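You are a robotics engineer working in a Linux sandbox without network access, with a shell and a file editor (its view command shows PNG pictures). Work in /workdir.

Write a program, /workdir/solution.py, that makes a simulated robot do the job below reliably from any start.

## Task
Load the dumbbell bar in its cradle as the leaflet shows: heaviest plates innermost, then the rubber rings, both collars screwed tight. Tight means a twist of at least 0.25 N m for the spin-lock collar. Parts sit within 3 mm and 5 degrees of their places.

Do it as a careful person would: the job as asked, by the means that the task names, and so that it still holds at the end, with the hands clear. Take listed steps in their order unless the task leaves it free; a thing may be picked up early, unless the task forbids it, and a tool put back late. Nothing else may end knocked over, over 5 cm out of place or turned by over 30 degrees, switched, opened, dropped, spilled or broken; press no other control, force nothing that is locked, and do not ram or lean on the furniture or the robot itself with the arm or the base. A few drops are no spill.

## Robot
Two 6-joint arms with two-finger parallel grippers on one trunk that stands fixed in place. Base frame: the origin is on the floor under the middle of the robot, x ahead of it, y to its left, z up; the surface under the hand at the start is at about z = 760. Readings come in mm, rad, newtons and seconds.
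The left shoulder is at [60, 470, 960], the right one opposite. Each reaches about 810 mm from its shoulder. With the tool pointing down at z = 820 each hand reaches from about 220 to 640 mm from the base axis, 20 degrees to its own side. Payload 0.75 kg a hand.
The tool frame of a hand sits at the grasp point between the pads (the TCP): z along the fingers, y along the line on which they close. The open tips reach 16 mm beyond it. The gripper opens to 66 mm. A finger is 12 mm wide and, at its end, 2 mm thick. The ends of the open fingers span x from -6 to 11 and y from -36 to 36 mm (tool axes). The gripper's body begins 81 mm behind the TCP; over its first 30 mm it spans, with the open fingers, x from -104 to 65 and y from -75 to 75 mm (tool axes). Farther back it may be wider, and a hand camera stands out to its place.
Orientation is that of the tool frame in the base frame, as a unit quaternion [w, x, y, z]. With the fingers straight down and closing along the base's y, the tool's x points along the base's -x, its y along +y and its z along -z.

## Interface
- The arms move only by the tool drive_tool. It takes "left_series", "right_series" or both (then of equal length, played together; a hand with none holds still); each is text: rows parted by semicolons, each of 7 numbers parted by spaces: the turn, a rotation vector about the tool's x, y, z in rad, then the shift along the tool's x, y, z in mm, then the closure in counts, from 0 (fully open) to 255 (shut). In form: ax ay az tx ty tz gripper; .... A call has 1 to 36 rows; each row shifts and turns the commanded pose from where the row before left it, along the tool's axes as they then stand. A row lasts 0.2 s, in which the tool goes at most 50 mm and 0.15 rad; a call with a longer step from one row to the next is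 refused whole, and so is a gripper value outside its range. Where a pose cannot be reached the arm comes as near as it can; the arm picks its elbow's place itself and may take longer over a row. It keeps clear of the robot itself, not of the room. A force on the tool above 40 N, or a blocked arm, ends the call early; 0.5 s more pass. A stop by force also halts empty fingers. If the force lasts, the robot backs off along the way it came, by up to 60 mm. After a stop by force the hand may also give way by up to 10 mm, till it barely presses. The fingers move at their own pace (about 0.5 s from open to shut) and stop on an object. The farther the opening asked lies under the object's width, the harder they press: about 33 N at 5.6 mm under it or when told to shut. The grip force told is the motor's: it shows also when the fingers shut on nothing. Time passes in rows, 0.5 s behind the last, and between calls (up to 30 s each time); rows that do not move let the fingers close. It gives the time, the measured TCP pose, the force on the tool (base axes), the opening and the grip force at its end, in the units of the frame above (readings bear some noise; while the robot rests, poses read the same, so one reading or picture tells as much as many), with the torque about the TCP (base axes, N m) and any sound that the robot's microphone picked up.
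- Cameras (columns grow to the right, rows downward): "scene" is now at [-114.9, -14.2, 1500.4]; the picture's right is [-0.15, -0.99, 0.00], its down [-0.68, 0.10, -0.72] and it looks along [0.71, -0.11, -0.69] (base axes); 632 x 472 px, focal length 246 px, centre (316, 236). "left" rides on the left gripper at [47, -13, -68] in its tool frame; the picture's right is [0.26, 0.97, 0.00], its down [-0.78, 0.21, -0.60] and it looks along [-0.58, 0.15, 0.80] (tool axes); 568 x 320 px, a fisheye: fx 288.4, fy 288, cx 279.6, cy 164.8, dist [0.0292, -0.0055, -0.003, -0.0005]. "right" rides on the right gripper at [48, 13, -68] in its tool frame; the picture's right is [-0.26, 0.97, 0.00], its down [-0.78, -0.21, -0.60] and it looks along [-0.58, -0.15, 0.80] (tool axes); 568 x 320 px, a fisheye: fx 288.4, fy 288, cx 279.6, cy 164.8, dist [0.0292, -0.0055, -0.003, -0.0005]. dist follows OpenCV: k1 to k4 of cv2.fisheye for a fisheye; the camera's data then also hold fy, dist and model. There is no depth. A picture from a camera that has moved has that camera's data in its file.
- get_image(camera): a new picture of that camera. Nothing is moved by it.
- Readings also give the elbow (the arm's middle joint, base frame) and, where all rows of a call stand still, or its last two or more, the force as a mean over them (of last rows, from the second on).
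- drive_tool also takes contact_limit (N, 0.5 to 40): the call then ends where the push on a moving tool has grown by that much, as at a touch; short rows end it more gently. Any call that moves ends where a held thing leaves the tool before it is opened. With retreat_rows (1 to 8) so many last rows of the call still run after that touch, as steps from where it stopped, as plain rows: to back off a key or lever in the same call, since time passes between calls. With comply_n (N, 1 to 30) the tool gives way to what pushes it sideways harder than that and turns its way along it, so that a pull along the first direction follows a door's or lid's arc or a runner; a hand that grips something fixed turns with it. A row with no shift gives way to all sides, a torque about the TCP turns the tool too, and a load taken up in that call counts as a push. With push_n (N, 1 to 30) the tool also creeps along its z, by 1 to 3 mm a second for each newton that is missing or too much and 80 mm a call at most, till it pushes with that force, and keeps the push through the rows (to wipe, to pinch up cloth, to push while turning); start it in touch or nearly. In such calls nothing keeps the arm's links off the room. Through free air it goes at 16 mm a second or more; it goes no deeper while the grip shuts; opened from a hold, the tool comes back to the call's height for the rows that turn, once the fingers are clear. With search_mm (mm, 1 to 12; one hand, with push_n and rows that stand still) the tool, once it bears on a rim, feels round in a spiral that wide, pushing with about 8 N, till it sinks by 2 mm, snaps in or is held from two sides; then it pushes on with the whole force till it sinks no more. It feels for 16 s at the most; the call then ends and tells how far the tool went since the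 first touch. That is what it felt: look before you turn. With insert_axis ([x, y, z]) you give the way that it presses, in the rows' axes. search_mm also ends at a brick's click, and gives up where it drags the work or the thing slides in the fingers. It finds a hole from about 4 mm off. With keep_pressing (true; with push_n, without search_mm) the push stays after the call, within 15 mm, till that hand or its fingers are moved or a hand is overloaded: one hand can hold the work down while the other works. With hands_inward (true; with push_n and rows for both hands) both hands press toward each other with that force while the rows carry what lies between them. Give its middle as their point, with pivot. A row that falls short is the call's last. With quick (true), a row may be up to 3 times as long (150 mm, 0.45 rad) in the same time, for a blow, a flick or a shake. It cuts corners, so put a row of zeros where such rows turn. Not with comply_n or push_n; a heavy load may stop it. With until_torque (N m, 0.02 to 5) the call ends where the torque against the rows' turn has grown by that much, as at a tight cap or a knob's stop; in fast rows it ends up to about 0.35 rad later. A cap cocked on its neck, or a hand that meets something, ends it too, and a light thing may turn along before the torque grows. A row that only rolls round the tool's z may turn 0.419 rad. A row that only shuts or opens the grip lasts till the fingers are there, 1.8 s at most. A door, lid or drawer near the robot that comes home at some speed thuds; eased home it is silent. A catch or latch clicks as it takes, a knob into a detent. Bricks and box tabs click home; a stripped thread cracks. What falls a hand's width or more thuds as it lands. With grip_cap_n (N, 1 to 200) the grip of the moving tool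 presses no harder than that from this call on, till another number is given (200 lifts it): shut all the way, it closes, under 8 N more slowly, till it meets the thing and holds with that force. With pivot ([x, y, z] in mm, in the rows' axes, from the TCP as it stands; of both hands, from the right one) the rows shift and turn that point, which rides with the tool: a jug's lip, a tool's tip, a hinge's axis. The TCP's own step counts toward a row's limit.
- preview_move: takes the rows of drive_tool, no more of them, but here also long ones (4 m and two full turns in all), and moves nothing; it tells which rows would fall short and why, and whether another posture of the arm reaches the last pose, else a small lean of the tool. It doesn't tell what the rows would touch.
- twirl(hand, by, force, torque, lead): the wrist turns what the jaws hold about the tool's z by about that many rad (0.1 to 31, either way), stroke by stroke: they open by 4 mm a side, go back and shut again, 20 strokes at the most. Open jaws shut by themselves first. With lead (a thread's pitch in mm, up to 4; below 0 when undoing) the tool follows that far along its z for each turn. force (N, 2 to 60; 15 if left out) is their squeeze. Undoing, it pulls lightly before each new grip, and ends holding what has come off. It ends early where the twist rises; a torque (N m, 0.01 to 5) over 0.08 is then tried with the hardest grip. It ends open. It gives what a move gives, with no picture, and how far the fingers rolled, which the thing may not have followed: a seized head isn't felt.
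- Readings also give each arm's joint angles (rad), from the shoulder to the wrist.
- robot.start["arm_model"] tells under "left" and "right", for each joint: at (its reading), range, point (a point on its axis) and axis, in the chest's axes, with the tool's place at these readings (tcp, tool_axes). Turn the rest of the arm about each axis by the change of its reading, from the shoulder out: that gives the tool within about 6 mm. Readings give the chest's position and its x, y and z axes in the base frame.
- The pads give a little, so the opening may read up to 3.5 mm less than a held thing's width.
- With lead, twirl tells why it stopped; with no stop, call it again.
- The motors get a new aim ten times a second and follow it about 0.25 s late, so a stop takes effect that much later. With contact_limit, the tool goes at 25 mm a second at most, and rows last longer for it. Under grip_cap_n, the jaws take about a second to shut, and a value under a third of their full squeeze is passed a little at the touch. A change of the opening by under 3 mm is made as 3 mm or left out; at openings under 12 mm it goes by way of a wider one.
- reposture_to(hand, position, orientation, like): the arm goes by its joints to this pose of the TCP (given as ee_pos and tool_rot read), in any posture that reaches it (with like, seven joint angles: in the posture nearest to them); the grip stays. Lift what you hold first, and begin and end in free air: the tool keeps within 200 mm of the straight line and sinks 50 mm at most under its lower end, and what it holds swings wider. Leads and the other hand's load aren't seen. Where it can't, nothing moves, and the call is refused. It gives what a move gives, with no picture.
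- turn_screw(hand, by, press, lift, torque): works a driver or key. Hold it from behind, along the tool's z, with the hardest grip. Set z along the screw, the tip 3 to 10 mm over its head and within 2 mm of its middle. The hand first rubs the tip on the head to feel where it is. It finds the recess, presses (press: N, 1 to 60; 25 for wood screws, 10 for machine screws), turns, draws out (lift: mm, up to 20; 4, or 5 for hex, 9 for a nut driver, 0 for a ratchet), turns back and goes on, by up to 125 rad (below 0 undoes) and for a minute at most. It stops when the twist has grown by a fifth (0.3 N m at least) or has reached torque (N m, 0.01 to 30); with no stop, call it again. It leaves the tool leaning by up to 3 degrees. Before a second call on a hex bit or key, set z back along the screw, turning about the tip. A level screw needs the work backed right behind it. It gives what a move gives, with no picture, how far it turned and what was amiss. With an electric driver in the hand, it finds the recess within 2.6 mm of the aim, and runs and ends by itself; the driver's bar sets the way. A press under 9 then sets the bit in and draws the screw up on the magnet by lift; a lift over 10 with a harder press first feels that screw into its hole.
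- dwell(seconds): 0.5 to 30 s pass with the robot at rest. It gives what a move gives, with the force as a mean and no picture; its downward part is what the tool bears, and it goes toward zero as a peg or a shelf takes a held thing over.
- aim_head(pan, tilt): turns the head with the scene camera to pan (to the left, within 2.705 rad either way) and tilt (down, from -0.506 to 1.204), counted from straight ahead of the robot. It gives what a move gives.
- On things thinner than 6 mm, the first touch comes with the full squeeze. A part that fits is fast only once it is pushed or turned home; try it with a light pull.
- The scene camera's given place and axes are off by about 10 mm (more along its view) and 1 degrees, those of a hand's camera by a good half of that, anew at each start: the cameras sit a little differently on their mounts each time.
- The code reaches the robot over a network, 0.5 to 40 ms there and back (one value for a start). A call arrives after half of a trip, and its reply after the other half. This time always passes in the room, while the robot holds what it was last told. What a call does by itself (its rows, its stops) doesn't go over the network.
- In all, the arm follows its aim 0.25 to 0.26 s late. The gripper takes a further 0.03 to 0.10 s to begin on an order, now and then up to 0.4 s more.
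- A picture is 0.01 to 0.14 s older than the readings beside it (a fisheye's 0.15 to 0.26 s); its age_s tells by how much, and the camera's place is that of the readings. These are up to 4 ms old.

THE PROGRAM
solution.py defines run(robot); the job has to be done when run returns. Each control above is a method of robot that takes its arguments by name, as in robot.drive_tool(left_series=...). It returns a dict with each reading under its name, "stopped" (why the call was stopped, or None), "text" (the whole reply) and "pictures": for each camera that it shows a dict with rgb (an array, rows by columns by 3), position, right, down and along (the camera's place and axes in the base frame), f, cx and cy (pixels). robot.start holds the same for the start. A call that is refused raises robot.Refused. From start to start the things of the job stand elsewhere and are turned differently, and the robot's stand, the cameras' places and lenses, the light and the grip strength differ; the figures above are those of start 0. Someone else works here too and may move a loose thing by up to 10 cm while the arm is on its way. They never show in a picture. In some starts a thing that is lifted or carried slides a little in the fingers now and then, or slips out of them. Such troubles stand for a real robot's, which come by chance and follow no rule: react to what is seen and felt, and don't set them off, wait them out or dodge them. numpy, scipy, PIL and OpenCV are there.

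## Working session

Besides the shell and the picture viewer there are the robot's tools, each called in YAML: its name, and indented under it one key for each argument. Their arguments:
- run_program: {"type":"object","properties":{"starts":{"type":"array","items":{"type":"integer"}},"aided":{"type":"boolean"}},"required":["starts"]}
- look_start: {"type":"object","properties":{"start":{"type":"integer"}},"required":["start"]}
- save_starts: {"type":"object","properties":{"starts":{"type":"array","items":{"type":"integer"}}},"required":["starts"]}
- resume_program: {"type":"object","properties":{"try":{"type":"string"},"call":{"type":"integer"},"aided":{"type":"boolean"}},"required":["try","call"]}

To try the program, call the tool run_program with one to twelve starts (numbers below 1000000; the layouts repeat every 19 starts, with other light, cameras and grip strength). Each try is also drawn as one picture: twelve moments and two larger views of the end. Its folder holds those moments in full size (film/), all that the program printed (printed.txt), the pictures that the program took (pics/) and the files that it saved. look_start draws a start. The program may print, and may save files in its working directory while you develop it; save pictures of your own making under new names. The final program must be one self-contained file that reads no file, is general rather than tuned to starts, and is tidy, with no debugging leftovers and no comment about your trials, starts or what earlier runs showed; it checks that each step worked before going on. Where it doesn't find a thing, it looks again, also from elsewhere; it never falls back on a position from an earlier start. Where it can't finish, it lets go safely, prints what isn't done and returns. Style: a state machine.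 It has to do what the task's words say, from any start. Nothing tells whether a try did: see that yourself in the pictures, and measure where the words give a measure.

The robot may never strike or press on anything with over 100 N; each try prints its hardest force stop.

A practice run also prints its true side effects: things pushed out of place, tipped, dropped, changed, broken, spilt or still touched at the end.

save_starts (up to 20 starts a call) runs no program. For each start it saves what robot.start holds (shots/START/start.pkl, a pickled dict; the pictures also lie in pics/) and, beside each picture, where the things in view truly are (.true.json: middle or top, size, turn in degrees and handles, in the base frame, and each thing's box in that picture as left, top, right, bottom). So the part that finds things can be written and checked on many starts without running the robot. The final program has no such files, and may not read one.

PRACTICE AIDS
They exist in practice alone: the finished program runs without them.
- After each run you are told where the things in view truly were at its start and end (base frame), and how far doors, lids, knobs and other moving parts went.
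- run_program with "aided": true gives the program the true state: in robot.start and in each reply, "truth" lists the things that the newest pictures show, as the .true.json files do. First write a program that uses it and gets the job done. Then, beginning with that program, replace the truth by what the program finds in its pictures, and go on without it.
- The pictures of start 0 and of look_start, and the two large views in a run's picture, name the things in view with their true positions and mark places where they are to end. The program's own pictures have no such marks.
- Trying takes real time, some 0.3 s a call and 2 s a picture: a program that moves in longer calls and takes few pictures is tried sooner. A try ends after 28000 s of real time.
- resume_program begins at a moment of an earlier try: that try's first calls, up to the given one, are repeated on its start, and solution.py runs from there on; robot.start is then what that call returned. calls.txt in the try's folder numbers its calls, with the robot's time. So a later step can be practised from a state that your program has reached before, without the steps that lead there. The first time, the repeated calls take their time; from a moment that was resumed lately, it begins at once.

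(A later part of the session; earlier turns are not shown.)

View /workdir/view/a.png

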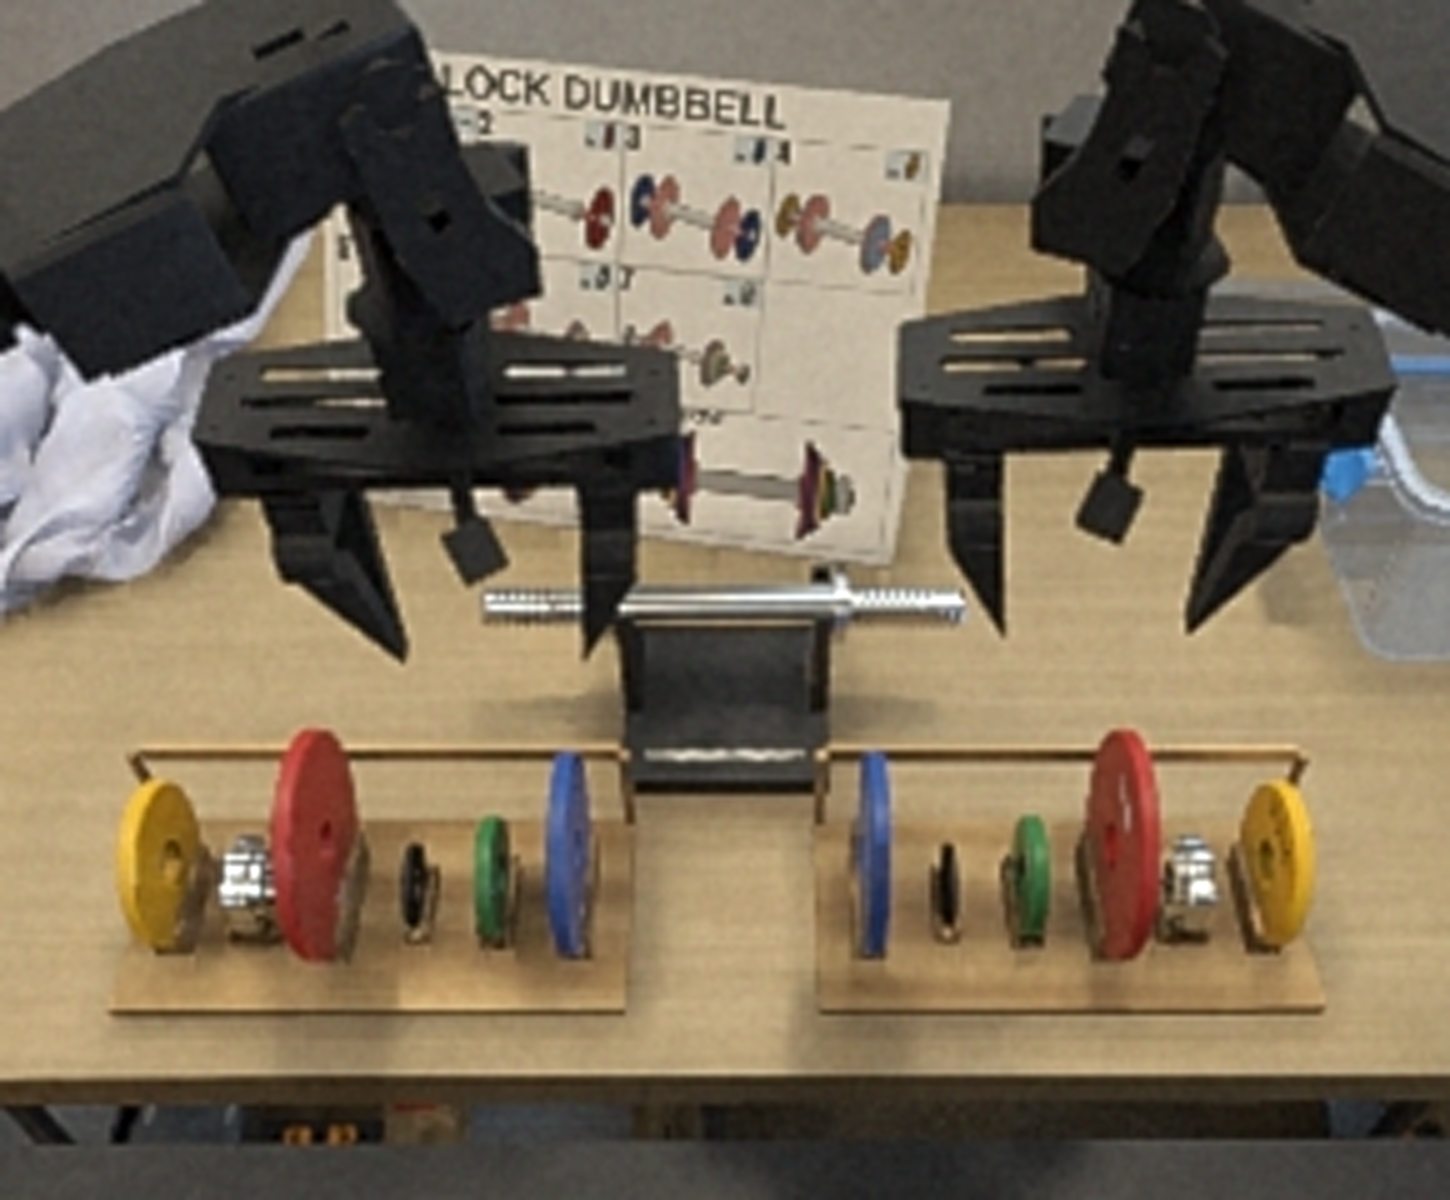

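View /workdir/view/b.png

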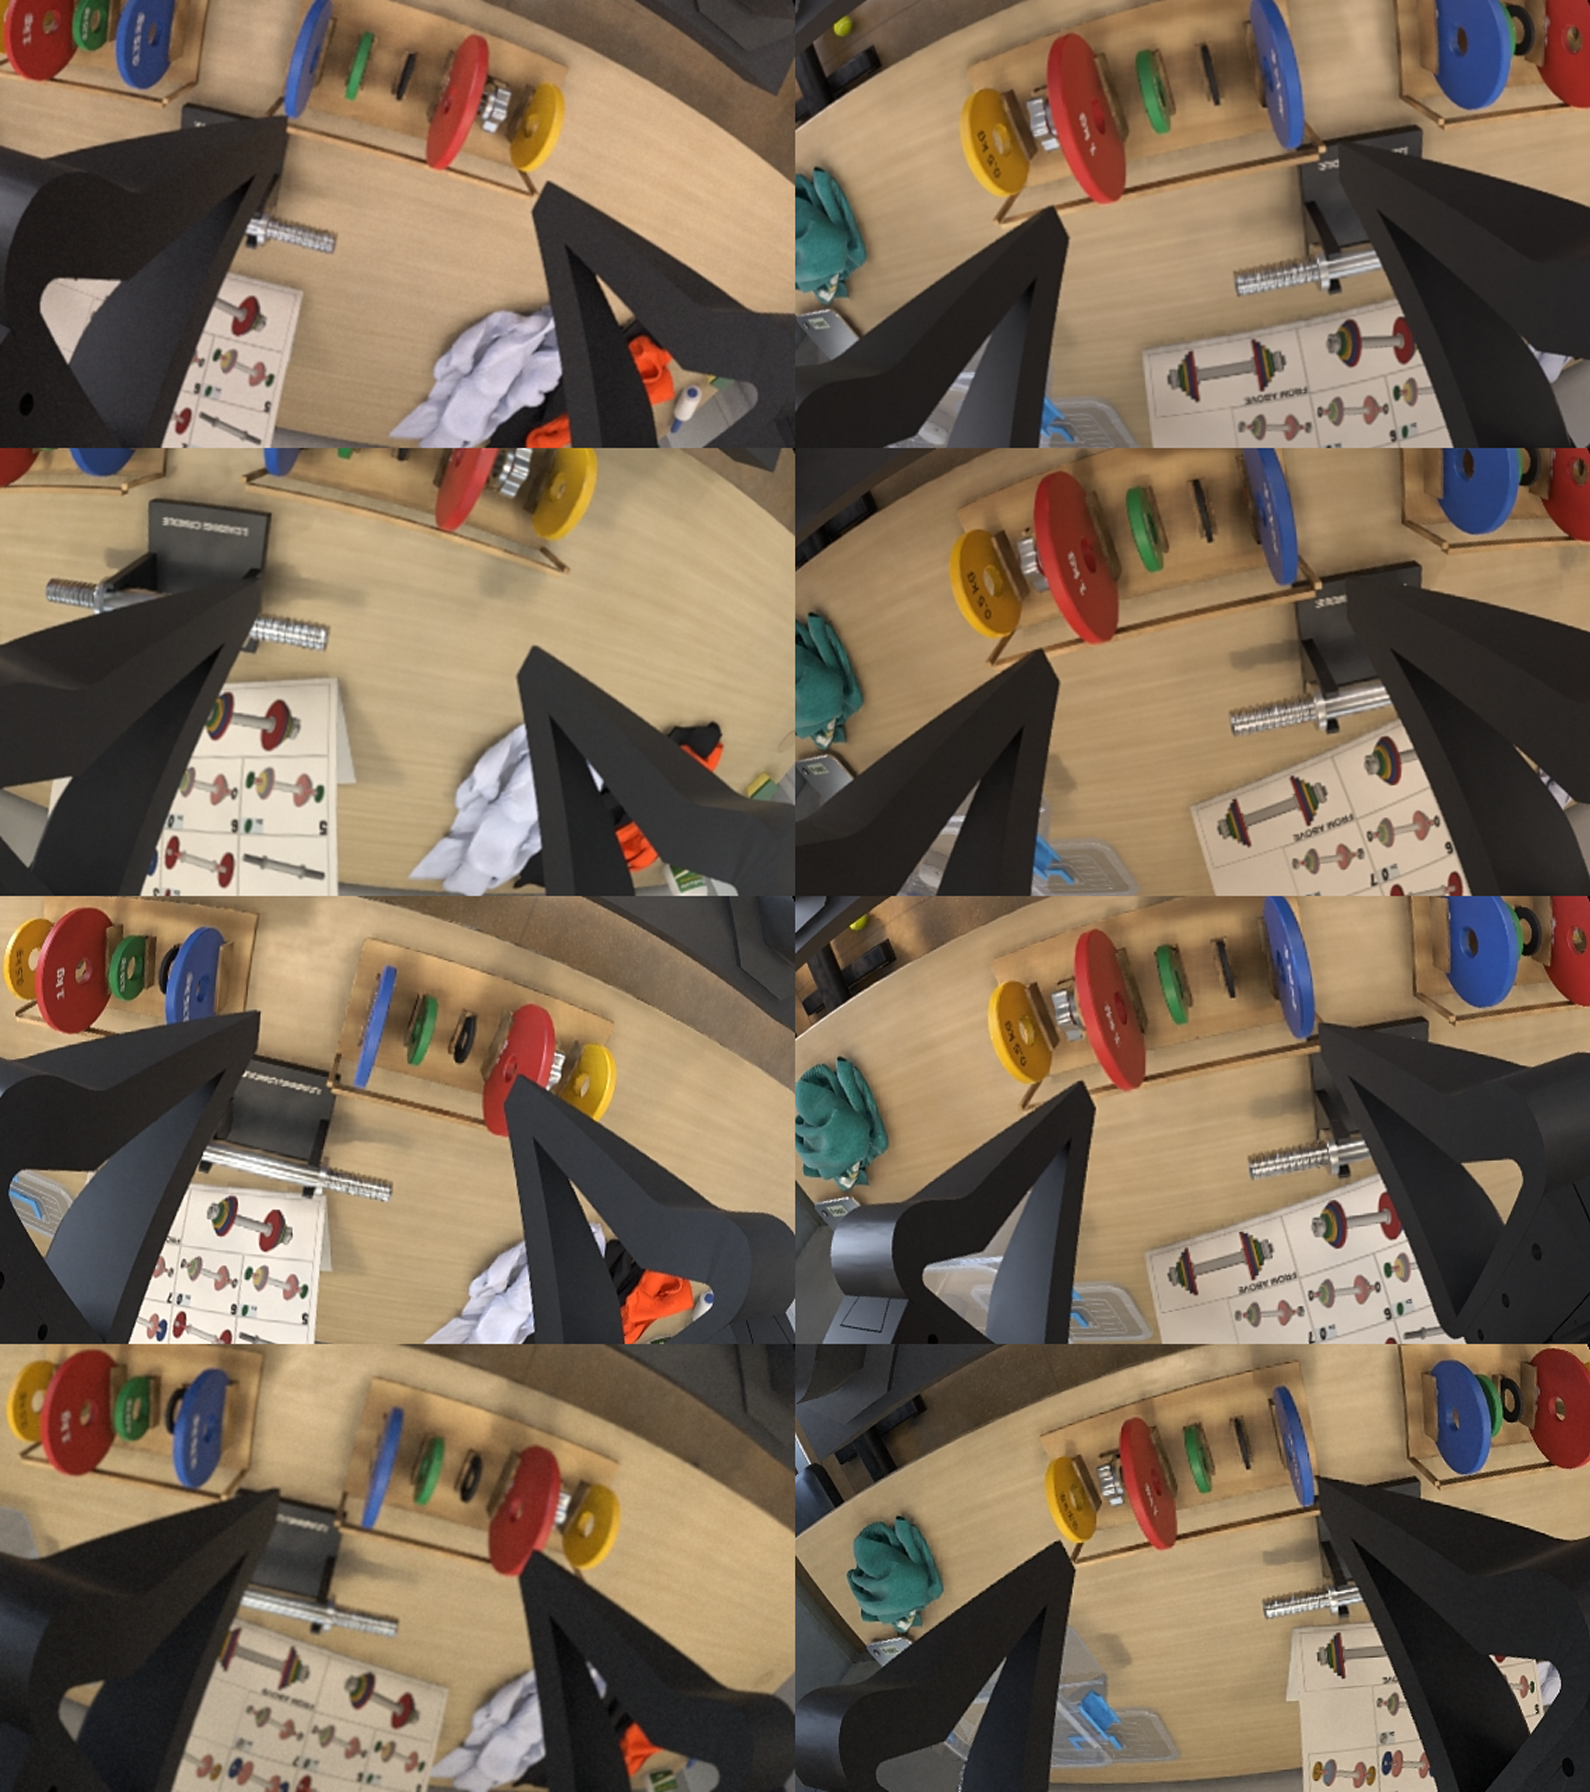

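```bash
cd /workdir && python3 -c "
import json
for c in ('scene','left','right'):
  for o in json.load(open(f'shots/11/pics/000_{c}.true.json'))['things']: 
    if 'plate' not in o['name'] or 'holder' in o['name']: print(c,o)
"
python3 -c "
import cv2,numpy as np
ims=[cv2.imread(f'/workdir/shots/{s}/pics/000_scene.png') for s in (7,10,11,13,14,17)]
cv2.imwrite('/workdir/view/a.png',np.vstack([np.hstack(ims[:3]),np.hstack(ims[3:])]))
"
```

```text
scene {'name': 'rubber ring', 'centre': [305.0, 347.0, 794.0], 'size': [49.0, 49.0, 5.0], 'yaw': 88.0, 'tilt': 90, 'foot_top_z': [769.0, 818.0], 'box': [213, 217, 222, 235]}
scene {'name': 'rubber ring', 'centre': [305.0, 39.0, 794.0], 'size': [49.0, 49.0, 5.0], 'yaw': 172.0, 'tilt': 90, 'foot_top_z': [769.0, 818.0], 'box': [325, 231, 330, 249]}
scene {'name': 'spin-lock collar', 'centre': [305.0, 439.0, 796.0], 'size': [55.0, 51.0, 20.0], 'yaw': -89.0, 'tilt': 90, 'foot_top_z': [769.0, 824.0], 'box': [177, 212, 184, 231]}
scene {'name': 'spin-lock collar', 'centre': [305.0, -99.0, 796.0], 'size': [55.0, 51.0, 20.0], 'yaw': -91.0, 'tilt': 90, 'foot_top_z': [769.0, 824.0], 'box': [374, 236, 385, 257]}
scene {'name': 'teal t-shirt', 'centre': [348.0, -535.0, 790.0], 'corners': [[338.0, -641.0, 773.0], [461.0, -572.0, 766.0], [349.0, -435.0, 769.0], [255.0, -440.0, 775.0]], 'top_z': 848.0, 'own_corners': [[271.0, -515.0, 762.0], [337.0, -564.0, 765.0], [336.0, -621.0, 761.0], [293.0, -446.0, 761.0]], 'lies_open': 0.18, 'neck': [447.0, -560.0, 769.0], 'box': [500, 226, 587, 292]}
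scene {'name': 'table box right latch', 'centre': [593.0, -573.0, 879.0], 'handles': [[593.0, -572.0, 871.0]], 'moves': 'turns', 'axis': [1.0, 0.02, 0.0], 'pivot': [593.0, -566.0, 898.0], 'now': 148.0, 'shut_open': [0.0, 150.0], 'box': [548, 150, 565, 178]}
scene {'name': 'storage box', 'centre': [590.0, -400.0, 840.0], 'size': [326.0, 202.0, 160.0], 'yaw': -89.0, 'tilt': 0, 'foot_top_z': [760.0, 920.0], 'box': [431, 123, 570, 211]}
scene {'name': 'table box left latch', 'centre': [587.0, -227.0, 879.0], 'handles': [[587.0, -228.0, 871.0]], 'moves': 'turns', 'axis': [-1.0, -0.02, 0.0], 'pivot': [587.0, -234.0, 898.0], 'now': 148.0, 'shut_open': [0.0, 150.0], 'box': [425, 140, 440, 167]}
left {'name': 'rubber ring', 'centre': [305.0, 347.0, 794.0], 'size': [49.0, 49.0, 5.0], 'yaw': 88.0, 'tilt': 90, 'foot_top_z': [769.0, 818.0], 'box': [278, 10, 289, 42]}
left {'name': 'rubber ring', 'centre': [305.0, 39.0, 794.0], 'size': [49.0, 49.0, 5.0], 'yaw': 172.0, 'tilt': 90, 'foot_top_z': [769.0, 818.0]}
left {'name': 'spin-lock collar', 'centre': [305.0, 439.0, 796.0], 'size': [55.0, 51.0, 20.0], 'yaw': -89.0, 'tilt': 90, 'foot_top_z': [769.0, 824.0], 'box': [330, 22, 357, 59]}
left {'name': 'spin-lock collar', 'centre': [305.0, -99.0, 796.0], 'size': [55.0, 51.0, 20.0], 'yaw': -91.0, 'tilt': 90, 'foot_top_z': [769.0, 824.0], 'box': [38, -1, 50, 18]}
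left {'name': 'teal t-shirt', 'centre': [348.0, -535.0, 790.0], 'corners': [[338.0, -641.0, 773.0], [461.0, -572.0, 766.0], [349.0, -435.0, 769.0], [255.0, -440.0, 775.0]], 'top_z': 848.0, 'own_corners': [[271.0, -515.0, 762.0], [337.0, -564.0, 765.0], [336.0, -621.0, 761.0], [293.0, -446.0, 761.0]], 'lies_open': 0.18, 'neck': [447.0, -560.0, 769.0], 'box': [-42, 26, -31, 56]}
left {'name': 'table box right latch', 'centre': [593.0, -573.0, 879.0], 'handles': [[593.0, -572.0, 871.0]], 'moves': 'turns', 'axis': [1.0, 0.02, 0.0], 'pivot': [593.0, -566.0, 898.0], 'now': 148.0, 'shut_open': [0.0, 150.0]}
left {'name': 'storage box', 'centre': [590.0, -400.0, 840.0], 'size': [326.0, 202.0, 160.0], 'yaw': -89.0, 'tilt': 0, 'foot_top_z': [760.0, 920.0], 'box': [-54, 69, 27, 190]}
left {'name': 'table box left latch', 'centre': [587.0, -227.0, 879.0], 'handles': [[587.0, -228.0, 871.0]], 'moves': 'turns', 'axis': [-1.0, -0.02, 0.0], 'pivot': [587.0, -234.0, 898.0], 'now': 148.0, 'shut_open': [0.0, 150.0], 'box': [-21, 131, 4, 171]}
right {'name': 'rubber ring', 'centre': [305.0, 347.0, 794.0], 'size': [49.0, 49.0, 5.0], 'yaw': 88.0, 'tilt': 90, 'foot_top_z': [769.0, 818.0]}
right {'name': 'rubber ring', 'centre': [305.0, 39.0, 794.0], 'size': [49.0, 49.0, 5.0], 'yaw': 172.0, 'tilt': 90, 'foot_top_z': [769.0, 818.0]}
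right {'name': 'spin-lock collar', 'centre': [305.0, 439.0, 796.0], 'size': [55.0, 51.0, 20.0], 'yaw': -89.0, 'tilt': 90, 'foot_top_z': [769.0, 824.0]}
right {'name': 'spin-lock collar', 'centre': [305.0, -99.0, 796.0], 'size': [55.0, 51.0, 20.0], 'yaw': -91.0, 'tilt': 90, 'foot_top_z': [769.0, 824.0], 'box': [514, -81, 541, -49]}
right {'name': 'teal t-shirt', 'centre': [348.0, -535.0, 790.0], 'corners': [[338.0, -641.0, 773.0], [461.0, -572.0, 766.0], [349.0, -435.0, 769.0], [255.0, -440.0, 775.0]], 'top_z': 848.0, 'own_corners': [[271.0, -515.0, 762.0], [337.0, -564.0, 765.0], [336.0, -621.0, 761.0], [293.0, -446.0, 761.0]], 'lies_open': 0.18, 'neck': [447.0, -560.0, 769.0], 'box': [108, -99, 300, 103]}
right {'name': 'table box right latch', 'centre': [593.0, -573.0, 879.0], 'handles': [[593.0, -572.0, 871.0]], 'moves': 'turns', 'axis': [1.0, 0.02, 0.0], 'pivot': [593.0, -566.0, 898.0], 'now': 148.0, 'shut_open': [0.0, 150.0], 'box': [210, 206, 255, 267]}
right {'name': 'storage box', 'centre': [590.0, -400.0, 840.0], 'size': [326.0, 202.0, 160.0], 'yaw': -89.0, 'tilt': 0, 'foot_top_z': [760.0, 920.0], 'box': [212, 93, 512, 295]}
right {'name': 'table box left latch', 'centre': [587.0, -227.0, 879.0], 'handles': [[587.0, -228.0, 871.0]], 'moves': 'turns', 'axis': [-1.0, -0.02, 0.0], 'pivot': [587.0, -234.0, 898.0], 'now': 148.0, 'shut_open': [0.0, 150.0], 'box': [490, 172, 507, 191]}
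```

View /workdir/view/a.png

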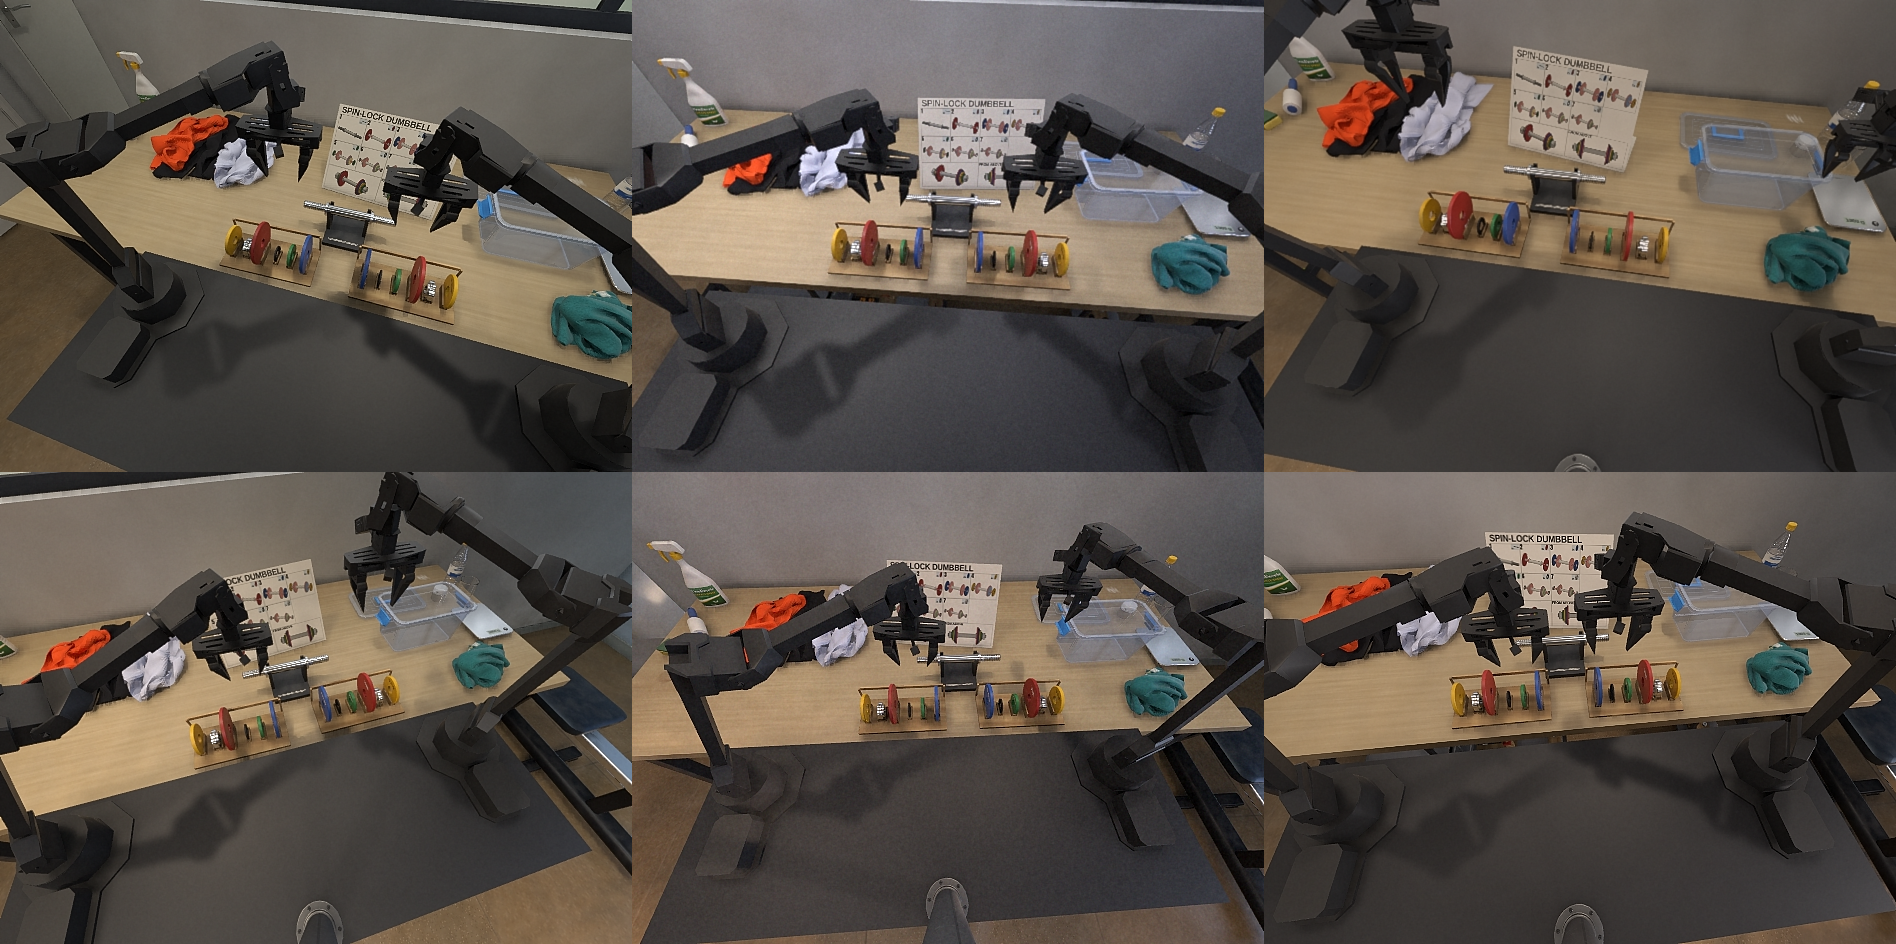

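```bash
mkdir -p /workdir/dev && cd /workdir/dev && cat > lib0.py <<'EOF'
import numpy as np, pickle, time
import cv2
from scipy.spatial.transform import Rotation as Rot
np.set_printoptions(precision=2, suppress=True, linewidth=200)

def qmat(q): return Rot.from_quat([q[1],q[2],q[3],q[0]]).as_matrix()
def matq(R):
    x,y,z,w = Rot.from_matrix(R).as_quat(); return [w,x,y,z]
def rv(v): return Rot.from_rotvec(v).as_matrix()
def logr(R): return Rot.from_matrix(R).as_rotvec()
DOWN = np.array([[-1.,0,0],[0,1,0],[0,0,-1]])
def frame(z, y):
    z=np.array(z,float); z/=np.linalg.norm(z); y=np.array(y,float); y-=z*(y@z); y/=np.linalg.norm(y)
    return np.column_stack([np.cross(y,z),y,z])
class Dev:
    def __init__(s, robot):
        s.r=robot; s.last=robot.start; s.log=[]
        s.cmd={h:s.pose(h) for h in ('left','right')}
        s.grip={h:0 if s.last[h+'_grip_width']>60 else 255 for h in ('left','right')}
    def pose(s,h): return np.array(s.last[h+'_ee_pos'],float), qmat(s.last[h+'_tool_rot'])
    def note(s,tag,rep):
        if 'left_ee_pos' in rep: s.last=rep
        s.log.append((tag,rep,{h:(s.cmd[h][0].copy(),s.cmd[h][1].copy()) for h in s.cmd}))
        return rep
    def show(s,h,tag=''):
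        p,R=s.pose(h); L=s.last
        print(f"{tag:14s} t={L['time_s']:.1f} {h[0]} p={p} dp={p-s.cmd[h][0]} dr={np.degrees(logr(R@s.cmd[h][1].T))} F={L[h+'_ft_force']} M={L[h+'_moment']} w={L[h+'_grip_width']} gf={L[h+'_gripper_force']} stop={L['stopped']}")
    def rows(s,h,p,R,step=30,turn=0.12,grip=None,n=None):
        p0,R0=s.cmd[h]; p=np.array(p,float); R=R0 if R is None else R
        w=logr(R0.T@R)
        n=n or max(1,int(np.ceil(max(np.linalg.norm(p-p0)/step,np.linalg.norm(w)/turn))))
        if grip is not None: s.grip[h]=grip
        out=[]
        for i in range(n):
            Ri=R0@rv(w*i/n)
            out.append([*(w/n),*(Ri.T@(p-p0)/n),s.grip[h]])
        s.cmd[h]=(p,R)
        return out
    @staticmethod
    def fmt(rows): return '; '.join(' '.join(f'{v:.5f}' for v in r[:6])+f' {int(r[6])}' for r in rows)
    def move(s,h,p,R=None,step=30,turn=0.12,grip=None,hold=0,tag='move',**kw):
        rows=s.rows(h,p,R,step,turn,grip)+[[0]*6+[s.grip[h]]]*hold
        for i in range(0,len(rows),36):
            rep=s.note(tag,s.r.drive_tool(**{h+'_series':s.fmt(rows[i:i+36])},**kw))
            if rep['stopped']: break
        s.show(h,tag)
        return rep
    def pic(s,cam,tag=''):
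        rep=s.r.get_image(camera=cam); s.note('pic '+tag,rep); return rep
    def save(s): pickle.dump(s.log,open('log.pkl','wb'))
def truth(rep,name): return [t for t in rep['truth'] if t['name']==name]
EOF
cat > e1.py <<'EOF'
def run(robot):
    d=Dev(robot)
    print(robot.start['truth'][0])
    try:
        for k in range(2): d.move('right',d.cmd['right'][0],tag='zero')
        print(d.last['text']); print(d.last.keys(), d.last['pictures'].keys())
        d.move('left',[300,330,1120],DOWN)
        d.move('right',[400,-40,1080],DOWN)
        # camera upright, looking forward at the leaflet
        Rl=frame([0.55,0,-0.83],[0,1,0])
        d.move('right',[480,0,1060],rv([0,-1.2,0])@DOWN); r=d.pic('right','leaflet'); print(r['text'], r.keys())
        d.move('right',[560,10,1020],rv([0,-0.9,0])@DOWN); d.pic('right','leaflet')
        d.move('right',[560,10,980],rv([0,-0.5,0])@DOWN); d.pic('right','leaflet')
        d.move('right',[540,-100,950],DOWN); d.pic('right','bar')
        d.move('right',[540,-100,900],DOWN); d.pic('right','bar')
        d.move('right',[540,-100,900],DOWN,tag='zero')
        d.move('right',[540,-100,900],DOWN,tag='zero')
        d.move('right',[540,-200,950],DOWN)
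        d.move('right',[540,-200,900],rv([0.7,0,0])@DOWN); d.pic('right','bar')
        d.move('right',[540,-200,990],DOWN)
        d.move('right',[380,-250,990],DOWN)
        d.move('right',[380,-255,925],DOWN); d.pic('right','collar')
        d.move('right',[380,-130,925],DOWN); d.pic('right','ring')
        d.move('right',[380,-130,1000],DOWN)
        d.move('right',[300,-330,1120],DOWN)
        d.pic('scene')
    finally: d.save()
EOF
cat > mk.sh <<'EOF'
#!/bin/bash
cd /workdir/dev; cat "$@" > ../solution.py; python3 -m py_compile ../solution.py
EOF
chmod +x mk.sh; ./mk.sh lib0.py e1.py
```

```text
(no output)
```

run_program:
  starts: [0]
  aided: true

```text
start 0: the program ran to its end; ended at 26 s after 28 calls; force stops 0; side effects: none; picture: runs/003_start0/film.png
truly, at the start (base frame, mm): change plate middle [348.0, 327.0, 815.0], turned 88.0 degrees; change plate middle [348.0, 235.0, 833.0], turned 87.0 degrees; rubber ring middle [349.0, 189.0, 794.0], turned 88.0 degrees; change plate middle [349.0, 143.0, 803.0], turned 88.0 degrees; change plate middle [349.0, 97.0, 825.0], turned 87.0 degrees; change plate middle [355.0, -65.0, 825.0], turned 172.0 degrees; rubber ring middle [355.0, -111.0, 794.0], turned 172.0 degrees; change plate middle [355.0, -157.0, 803.0], turned 172.0 degrees; change plate middle [355.0, -203.0, 833.0], turned 170.0 degrees; change plate middle [355.0, -295.0, 815.0], turned 172.0 degrees; spin-lock collar middle [348.0, 281.0, 796.0], turned -89.0 degrees; spin-lock collar middle [355.0, -249.0, 796.0], turned -91.0 degrees; plate holder middle [358.0, -180.0, 797.0], turned -90.0 degrees; dumbbell bar middle [525.0, 20.0, 850.0], turned -90.0 degrees; plate holder middle [352.0, 212.0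, 797.0], turned -90.0 degrees; loading cradle middle [525.0, 20.0, 812.0], turned -90.0 degrees
truly, at the end (base frame, mm): change plate middle [348.0, 327.0, 815.0], turned 88.0 degrees; change plate middle [348.0, 235.0, 833.0], turned 87.0 degrees; rubber ring middle [349.0, 189.0, 794.0], turned 88.0 degrees; change plate middle [349.0, 143.0, 803.0], turned 88.0 degrees; change plate middle [349.0, 97.0, 825.0], turned 87.0 degrees; change plate middle [361.0, -5.0, 826.0], turned -178.0 degrees; rubber ring middle [362.0, -51.0, 794.0], turned 2.0 degrees; change plate middle [366.0, -97.0, 804.0], turned -178.0 degrees; change plate middle [366.0, -144.0, 833.0], turned 173.0 degrees; change plate middle [371.0, -236.0, 816.0], turned -178.0 degrees; spin-lock collar middle [348.0, 281.0, 796.0], turned -89.0 degrees; spin-lock collar middle [367.0, -190.0, 796.0], turned -90.0 degrees; plate holder middle [352.0, 212.0, 797.0], turned -90.0 degrees; plate holder middle [368.0, -120.0, 797.0], turned -88.0 degrees; table box left latch middle [637.0, -377.0, 879.0], turned to 148.0 degrees (shut 0.0, open 150.0)
truly, parts that move: table box left latch turns from 0 (shut) to 150 (open) degrees: 148 at the start, 148 to 148 on the way, 148 at the end
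           t=7.3 r p=[ 461.9  -25.7 1057.3] dp=[-18.1 -25.7  -2.7] dr=[ 0.84  0.36 -0.82] F=[1.2, 0.9, 2.4] M=[-0.03, 0.08, -0.15] w=65.9 gf=0.0 stop=None
taken dict_keys(['stopped', 'text', 'taken', 'truth', 'pictures'])
move           t=8.4 r p=[ 540.9  -15.6 1011.6] dp=[-19.1 -25.6  -8.4] dr=[-0.57 -0.23 -0.15] F=[-6.9, -11.9, -1.8] M=[0.08, -0.12, 0.07] w=65.9 gf=0.0 stop=None
move           t=9.6 r p=[540.  -13.5 992.1] dp=[-20.  -23.5  12.1] dr=[ -0.25 -11.34   0.05] F=[-3.1, -2.9, 0.8] M=[0.08, -0.19, 0.07] w=65.9 gf=0.0 stop=None
move           t=11.1 r p=[ 530.1 -124.3  946.2] dp=[ -9.9 -24.3  -3.8] dr=[ -0.46 -10.67  -0.23] F=[13.4, 10.4, 1.4] M=[0.06, -0.17, 0.04] w=65.9 gf=0.1 stop=None
move           t=12.1 r p=[ 536.  -122.8  915.7] dp=[ -4.  -22.8  15.7] dr=[  0.57 -11.71   0.23] F=[1.1, 1.3, 2.6] M=[-0.13, 0.1, 0.01] w=65.9 gf=0.0 stop=None
zero           t=12.8 r p=[ 536.1 -122.7  915.3] dp=[ -3.9 -22.7  15.3] dr=[  0.69 -11.71   0.23] F=[1.5, 0.9, 3.3] M=[-0.16, 0.11, 0.02] w=65.9 gf=0.0 stop=None
zero           t=13.5 r p=[ 535.9 -122.6  915. ] dp=[ -4.1 -22.6  15. ] dr=[  0.57 -11.59   0.23] F=[1.4, 1.2, 2.5] M=[-0.16, 0.07, -0.02] w=65.9 gf=0.1 stop=None
move           t=14.8 r p=[ 526.9 -225.3  948.9] dp=[-13.1 -25.3  -1.1] dr=[ -0.23 -10.33  -0.11] F=[10.3, 6.8, 1.0] M=[-0.13, 0.1, -0.03] w=65.9 gf=0.1 stop=None
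move           t=16.6 r p=[ 537.6 -223.4  915.2] dp=[ -2.4 -23.4  15.2] dr=[  0.01 -11.71   0.25] F=[2.1, -0.3, 2.7] M=[-0.05, 0.0, 0.06] w=65.9 gf=0.1 stop=None
move           t=18.3 r p=[ 516.  -225.   998.4] dp=[-24.  -25.    8.4] dr=[  0.8  -11.25  -0.23] F=[-8.5, -5.1, -2.6] M=[0.07, -0.11, 0.04] w=65.9 gf=0.1 stop=None
move           t=20.0 r p=[ 363.4 -273.3  964.4] dp=[-16.6 -23.3 -25.6] dr=[  0.   -10.91   0.  ] F=[4.8, 4.0, 0.1] M=[-0.03, 0.17, -0.07] w=65.9 gf=0.0 stop=None
move           t=21.1 r p=[ 374.2 -276.1  908.8] dp=[ -5.8 -21.1 -16.2] dr=[  0.69 -11.82   0.11] F=[1.1, 0.8, 2.9] M=[-0.05, 0.15, -0.04] w=65.9 gf=0.1 stop=None
move           t=22.7 r p=[ 388.8 -177.6  906.5] dp=[  8.8 -47.6 -18.5] dr=[ -1.03 -11.83  -2.18] F=[-5.1, -16.1, 5.7] M=[0.38, -0.07, 0.15] w=64.4 gf=0.0 stop=None
move           t=23.8 r p=[ 359.9 -158.1  965.9] dp=[-20.1 -28.1 -34.1] dr=[ -1.03 -10.78   0.  ] F=[0.5, -0.3, -4.7] M=[0.09, -0.14, 0.02] w=65.9 gf=0.0 stop=None
move           t=26.2 r p=[ 258.2 -353.2 1077.9] dp=[-41.8 -23.2 -42.1] dr=[  0.46 -11.93   0.11] F=[2.9, 2.4, 2.8] M=[0.07, -0.18, 0.0] w=65.9 gf=0.0 stop=None
```

```bash
cd /workdir/runs/003_start0; ls . pics film; head -40 printed.txt | cut -c1-260; cat calls.txt | cut -c1-150 | head -12
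```

```text
.:
calls.txt
film
film.png
log.pkl
pics
printed.txt
solution.py

film:
00_0s.png
01_7s.png
02_7s.png
03_13s.png
04_13s.png
05_18s.png
06_18s.png
07_24s.png
08_24s.png
09_26s.png
10_26s.png
11_26s.png

pics:
000_left.json
000_left.png
000_right.json
000_right.png
000_scene.json
000_scene.png
007_right.json
007_right.png
009_right.json
009_right.png
011_right.json
011_right.png
013_right.json
013_right.png
015_right.json
015_right.png
021_right.json
021_right.png
026_right.json
026_right.png
028_right.json
028_right.png
032_scene.json
032_scene.png
{'name': 'change plate', 'centre': [348.0, 327.0, 815.0], 'size': [93.0, 93.0, 10.0], 'yaw': 88.0, 'tilt': 90, 'foot_top_z': [769.0, 862.0]}
zero           t=0.8 r p=[ 329.9 -124.9 1054.3] dp=[0. 0. 0.] dr=[0. 0. 0.] F=[0.1, -0.4, -0.3] M=[0.08, -0.07, 0.0] w=65.9 gf=0.2 stop=None
zero           t=1.5 r p=[ 329.9 -124.9 1054.3] dp=[0. 0. 0.] dr=[0. 0. 0.] F=[-0.1, 1.0, -0.3] M=[0.02, -0.07, 0.0] w=65.9 gf=0.0 stop=None
time_s: 1.5
left_ee_pos: [310.2, 170.3, 1119.7]
left_tool_rot: [-0.004, 0.0, 1.0, 0.006]
left_ft_force: [0.7, -2.0, 1.6]
left_mean force: [1.36, -1.63, 2.04]
left_moment: [0.07, 0.13, 0.02]
left_grip_width: 65.9
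left_gripper_force: 0.1
left_joint angles: [0.876, 0.143, 0.0, 1.19, 0.0, 1.824, 0.874]
left_elbow: [124.9, 392.1, 1247.9]
right_ee_pos: [329.9, -124.9, 1054.3]
right_tool_rot: [-0.003, -0.002, 1.0, -0.007]
right_ft_force: [-0.1, 1.0, -0.3]
right_mean force: [-0.1, -0.1, -0.41]
right_moment: [0.02, -0.07, 0.0]
right_grip_width: 65.9
right_gripper_force: 0.0
right_joint angles: [0.908, 0.288, 0.0, 1.206, -0.002, 1.663, 0.904]
right_elbow: [147.1, -358.0, 1230.9]
right joints allow a turn about the tool's z of: [2.094, -3.84]
chest position: [0.1, 0.1, 960.0]
chest axes: [[1.0, 0.0, 0.0], [0.0, 1.0, 0.0], [0.0, 0.0, 1.0]]
head pan, tilt: [-0.152, 0.763]
dict_keys(['stopped', 'text', 'time_s', 'left_ee_pos', 'left_tool_rot', 'left_ft_force', 'left_mean force', 'left_moment', 'left_grip_width', 'left_gripper_force', 'left_joint angles', 'left_elbow', 'right_ee_pos', 'right_tool_rot', 'right_ft_force', 'right_me
move           t=3.2 l p=[ 301.1  329.6 1119.9] dp=[ 1.1 -0.4 -0.1] dr=[0.   0.34 0.34] F=[4.7, -2.9, 3.9] M=[0.11, 0.09, 0.02] w=65.9 gf=0.0 stop=None
move           t=4.8 r p=[ 380.1  -63.  1073.2] dp=[-19.9 -23.   -6.8] dr=[-0.11  0.11  0.11] F=[1.0, 1.2, 1.7] M=[-0.13, 0.1, 0.01] w=65.9 gf=0.0 stop=None
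move           t=7.3 r p=[ 461.9  -25.7 1057.3] dp=[-18.1 -25.7  -2.7] dr=[ 0.84  0.36 -0.82] F=[1.2, 0.9, 2.4] M=[-0.03, 0.08, -0.15] w=65.9 gf=0.0 stop=None
taken dict_keys(['stopped', 'text', 'taken', 'truth', 'pictures'])
move           t=8.4 r p=[ 540.9  -15.6 1011.6] dp=[-19.1 -25.6  -8.4] dr=[-0.57 -0.23 -0.15] F=[-6.9, -11.9, -1.8] M=[0.08, -0.12, 0.07] w=65.9 gf=0.0 stop=None
move           t=9.6 r p=[540.  -13.5 992.1] dp=[-20.  -23.5  12.1] dr=[ -0.25 -11.34   0.05] F=[-3.1, -2.9, 0.8] M=[0.08, -0.19, 0.07] w=65.9 gf=0.0 stop=None
move           t=11.1 r p=[ 530.1 -124.3  946.2] dp=[ -9.9 -24.3  -3.8] dr=[ -0.46 -10.67  -0.23] F=[13.4, 10.4, 1.4] M=[0.06, -0.17, 0.04] w=65.9 gf=0.1 stop=None
move           t=12.1 r p=[ 536.  -122.8  915.7] dp=[ -4.  -22.8  15.7] dr=[  0.57 -11.71   0.23] F=[1.1, 1.3, 2.6] M=[-0.13, 0.1, 0.01] w=65.9 gf=0.0 stop=None
zero           t=12.8 r p=[ 536.1 -122.7  915.3] dp=[ -3.9 -22.7  15.3] dr=[  0.69 -11.71   0.23] F=[1.5, 0.9, 3.3] M=[-0.16, 0.11, 0.02] w=65.9 gf=0.0 stop=None
zero           t=13.5 r p=[ 535.9 -122.6  915. ] dp=[ -4.1 -22.6  15. ] dr=[  0.57 -11.59   0.23] F=[1.4, 1.2, 2.5] M=[-0.16, 0.07, -0.02] w=65.9 gf=0.1 stop=None
move           t=14.8 r p=[ 526.9 -225.3  948.9] dp=[-13.1 -25.3  -1.1] dr=[ -0.23 -10.33  -0.11] F=[10.3, 6.8, 1.0] M=[-0.13, 0.1, -0.03] w=65.9 gf=0.1 stop=None
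move           t=16.6 r p=[ 537.6 -223.4  915.2] dp=[ -2.4 -23.4  15.2] dr=[  0.01 -11.71   0.25] F=[2.1, -0.3, 2.7] M=[-0.05, 0.0, 0.06] w=65.9 gf=0.1 stop=None
move           t=18.3 r p=[ 516.  -225.   998.4] dp=[-24.  -25.    8.4] dr=[  0.8  -11.25  -0.23] F=[-8.5, -5.1, -2.6] M=[0.07, -0.11, 0.04] w=65.9 gf=0.1 stop=None
1 0.8 s drive_tool
2 1.5 s drive_tool
3 3.2 s drive_tool
4 4.8 s drive_tool
5 7.3 s drive_tool
6 7.3 s get_image
7 8.4 s drive_tool
8 8.4 s get_image
9 9.6 s drive_tool
10 9.6 s get_image
11 11.1 s drive_tool
12 11.1 s get_image
```

View /workdir/runs/003_start0/film.png

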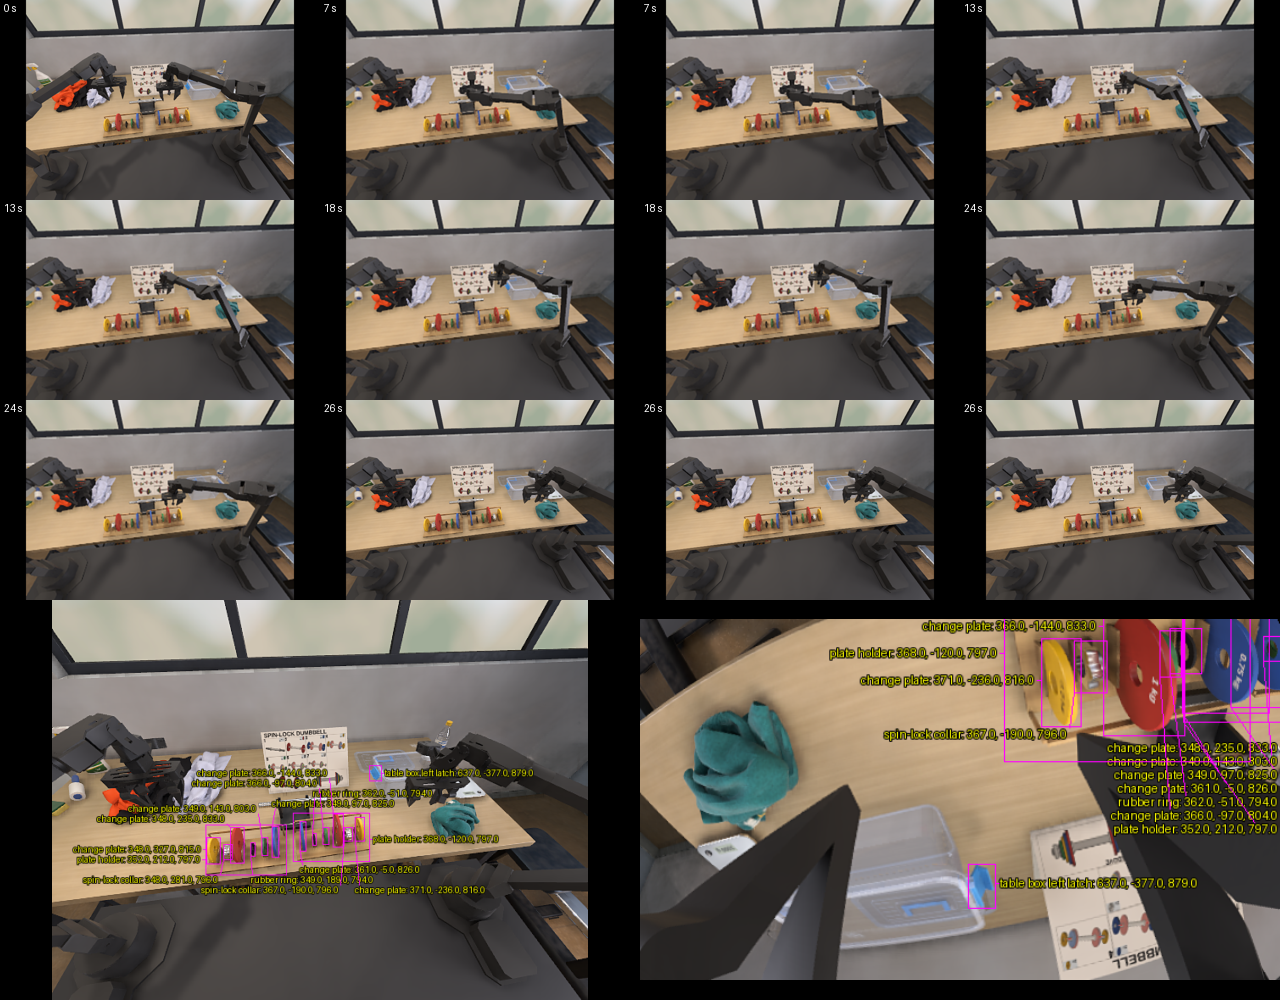

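```bash
cd /workdir/runs/003_start0; python3 -c "
import pickle
L=pickle.load(open('log.pkl','rb'))
skip=('left_','right_ft','right_mom','right_grip','right_elbow','chest','head','right_tool','time_s')
for tag,r,c in L:
    print(tag, r.get('stopped'), [l for l in r['text'].split('\n') if not l.startswith(skip)], list(r['pictures'].keys()), r.get('taken'))
" | cut -c1-420 | head -24
python3 -c "
import cv2,numpy as np,glob
f=sorted(glob.glob('pics/*_right.png'))[1:]
ims=[cv2.imread(x)[::-1,::-1] for x in f]
cv2.imwrite('/workdir/view/a.png',cv2.resize(np.vstack([np.hstack(ims[i:i+2]) for i in range(0,8,2)]),None,fx=1.5,fy=1.5,interpolation=cv2.INTER_CUBIC))
"
```

```text
zero None ['right_ee_pos: [329.9, -124.9, 1054.3]', 'right_mean force: [0.17, 0.15, 0.01]', 'right_joint angles: [0.908, 0.288, 0.0, 1.206, -0.002, 1.663, 0.904]', "right joints allow a turn about the tool's z of: [2.094, -3.84]"] [] None
zero None ['right_ee_pos: [329.9, -124.9, 1054.3]', 'right_mean force: [-0.1, -0.1, -0.41]', 'right_joint angles: [0.908, 0.288, 0.0, 1.206, -0.002, 1.663, 0.904]', "right joints allow a turn about the tool's z of: [2.094, -3.84]"] [] None
move None ['right_ee_pos: [329.9, -124.9, 1054.3]', 'right_joint angles: [0.908, 0.288, 0.0, 1.206, -0.002, 1.663, 0.904]', "left joints allow a turn about the tool's z of: [3.491, -2.443]"] [] None
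move None ['right_ee_pos: [380.1, -63.0, 1073.2]', 'right_joint angles: [0.904, 0.798, 0.0, 0.264, 0.0, 2.082, 0.902]', 'right hand out of reach, approached as far as the arm can: row 4 (row 4: the arm is stretched; short by 29.0 mm and 0.0 rad)', "right joints allow a turn about the tool's z of: [2.094, -3.84]"] [] None
move None ['right_ee_pos: [461.9, -25.7, 1057.3]', 'right_joint angles: [1.119, 0.524, 0.0, 1.248, -1.246, 1.089, 1.618]', "right joints allow a turn about the tool's z of: [1.396, -4.538]"] [] None
pic leaflet None ['taken'] ['right'] 
move None ['right_ee_pos: [540.9, -15.6, 1011.6]', 'right_joint angles: [0.953, 0.819, 0.0, 0.707, -0.791, 1.138, 1.115]', "right joints allow a turn about the tool's z of: [1.92, -4.014]"] [] None
pic leaflet None ['taken'] ['right'] 
move None ['right_ee_pos: [540.0, -13.5, 992.1]', 'right_joint angles: [0.915, 1.042, 0.0, 0.239, -0.543, 1.415, 0.873]', 'right hand out of reach, approached as far as the arm can: row 3 (row 3: the arm is stretched; short by 10.0 mm and 0.105 rad)', "right joints allow a turn about the tool's z of: [2.094, -3.84]"] [] None
pic leaflet None ['taken'] ['right'] 
move None ['right_ee_pos: [530.1, -124.3, 946.2]', 'right_joint angles: [0.675, 0.794, 0.0, 0.728, -0.124, 1.48, 0.682]', "right joints allow a turn about the tool's z of: [2.269, -3.665]"] [] None
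pic bar None ['taken'] ['right'] 
move None ['right_ee_pos: [536.0, -122.8, 915.7]', 'right_joint angles: [0.67, 0.798, 0.0, 0.824, -0.12, 1.354, 0.682]', "right joints allow a turn about the tool's z of: [2.269, -3.665]"] [] None
pic bar None ['taken'] ['right'] 
zero None ['right_ee_pos: [536.1, -122.7, 915.3]', 'right_mean force: [1.67, 1.31, 2.81]', 'right_joint angles: [0.67, 0.798, 0.0, 0.826, -0.12, 1.353, 0.682]', "right joints allow a turn about the tool's z of: [2.269, -3.665]"] [] None
zero None ['right_ee_pos: [535.9, -122.6, 915.0]', 'right_mean force: [1.44, 1.41, 2.88]', 'right_joint angles: [0.67, 0.799, 0.0, 0.826, -0.12, 1.353, 0.682]', "right joints allow a turn about the tool's z of: [2.269, -3.665]"] [] None
move None ['right_ee_pos: [526.9, -225.3, 948.9]', 'right_joint angles: [0.518, 0.515, 0.0, 1.21, -0.096, 1.262, 0.541]', "right joints allow a turn about the tool's z of: [2.443, -3.491]"] [] None
move None ['right_ee_pos: [537.6, -223.4, 915.2]', 'right_joint angles: [0.258, 0.487, 0.0, 1.541, 0.829, 0.915, -0.281]', "right joints allow a turn about the tool's z of: [3.316, -2.618]"] [] None
pic bar None ['taken'] ['right'] 
move None ['right_ee_pos: [516.0, -225.0, 998.4]', 'right_joint angles: [0.525, 0.443, 0.0, 1.164, -0.089, 1.36, 0.541]', "right joints allow a turn about the tool's z of: [2.443, -3.491]"] [] None
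move None ['right_ee_pos: [363.4, -273.3, 964.4]', 'right_joint angles: [0.637, -0.037, 0.0, 1.953, -0.129, 1.075, 0.689]', "right joints allow a turn about the tool's z of: [2.269, -3.665]"] [] None
move None ['right_ee_pos: [374.2, -276.1, 908.8]', 'right_joint angles: [0.611, 0.052, 0.0, 2.049, -0.14, 0.869, 0.691]', "right joints allow a turn about the tool's z of: [2.269, -3.665]"] [] None
pic collar None ['taken'] ['right'] 
move None ['right_ee_pos: [388.8, -177.6, 906.5]', 'right_joint angles: [0.801, 0.288, 0.0, 1.726, -0.192, 1.007, 0.932]', "right joints allow a turn about the tool's z of: [2.094, -4.014]"] [] None
```

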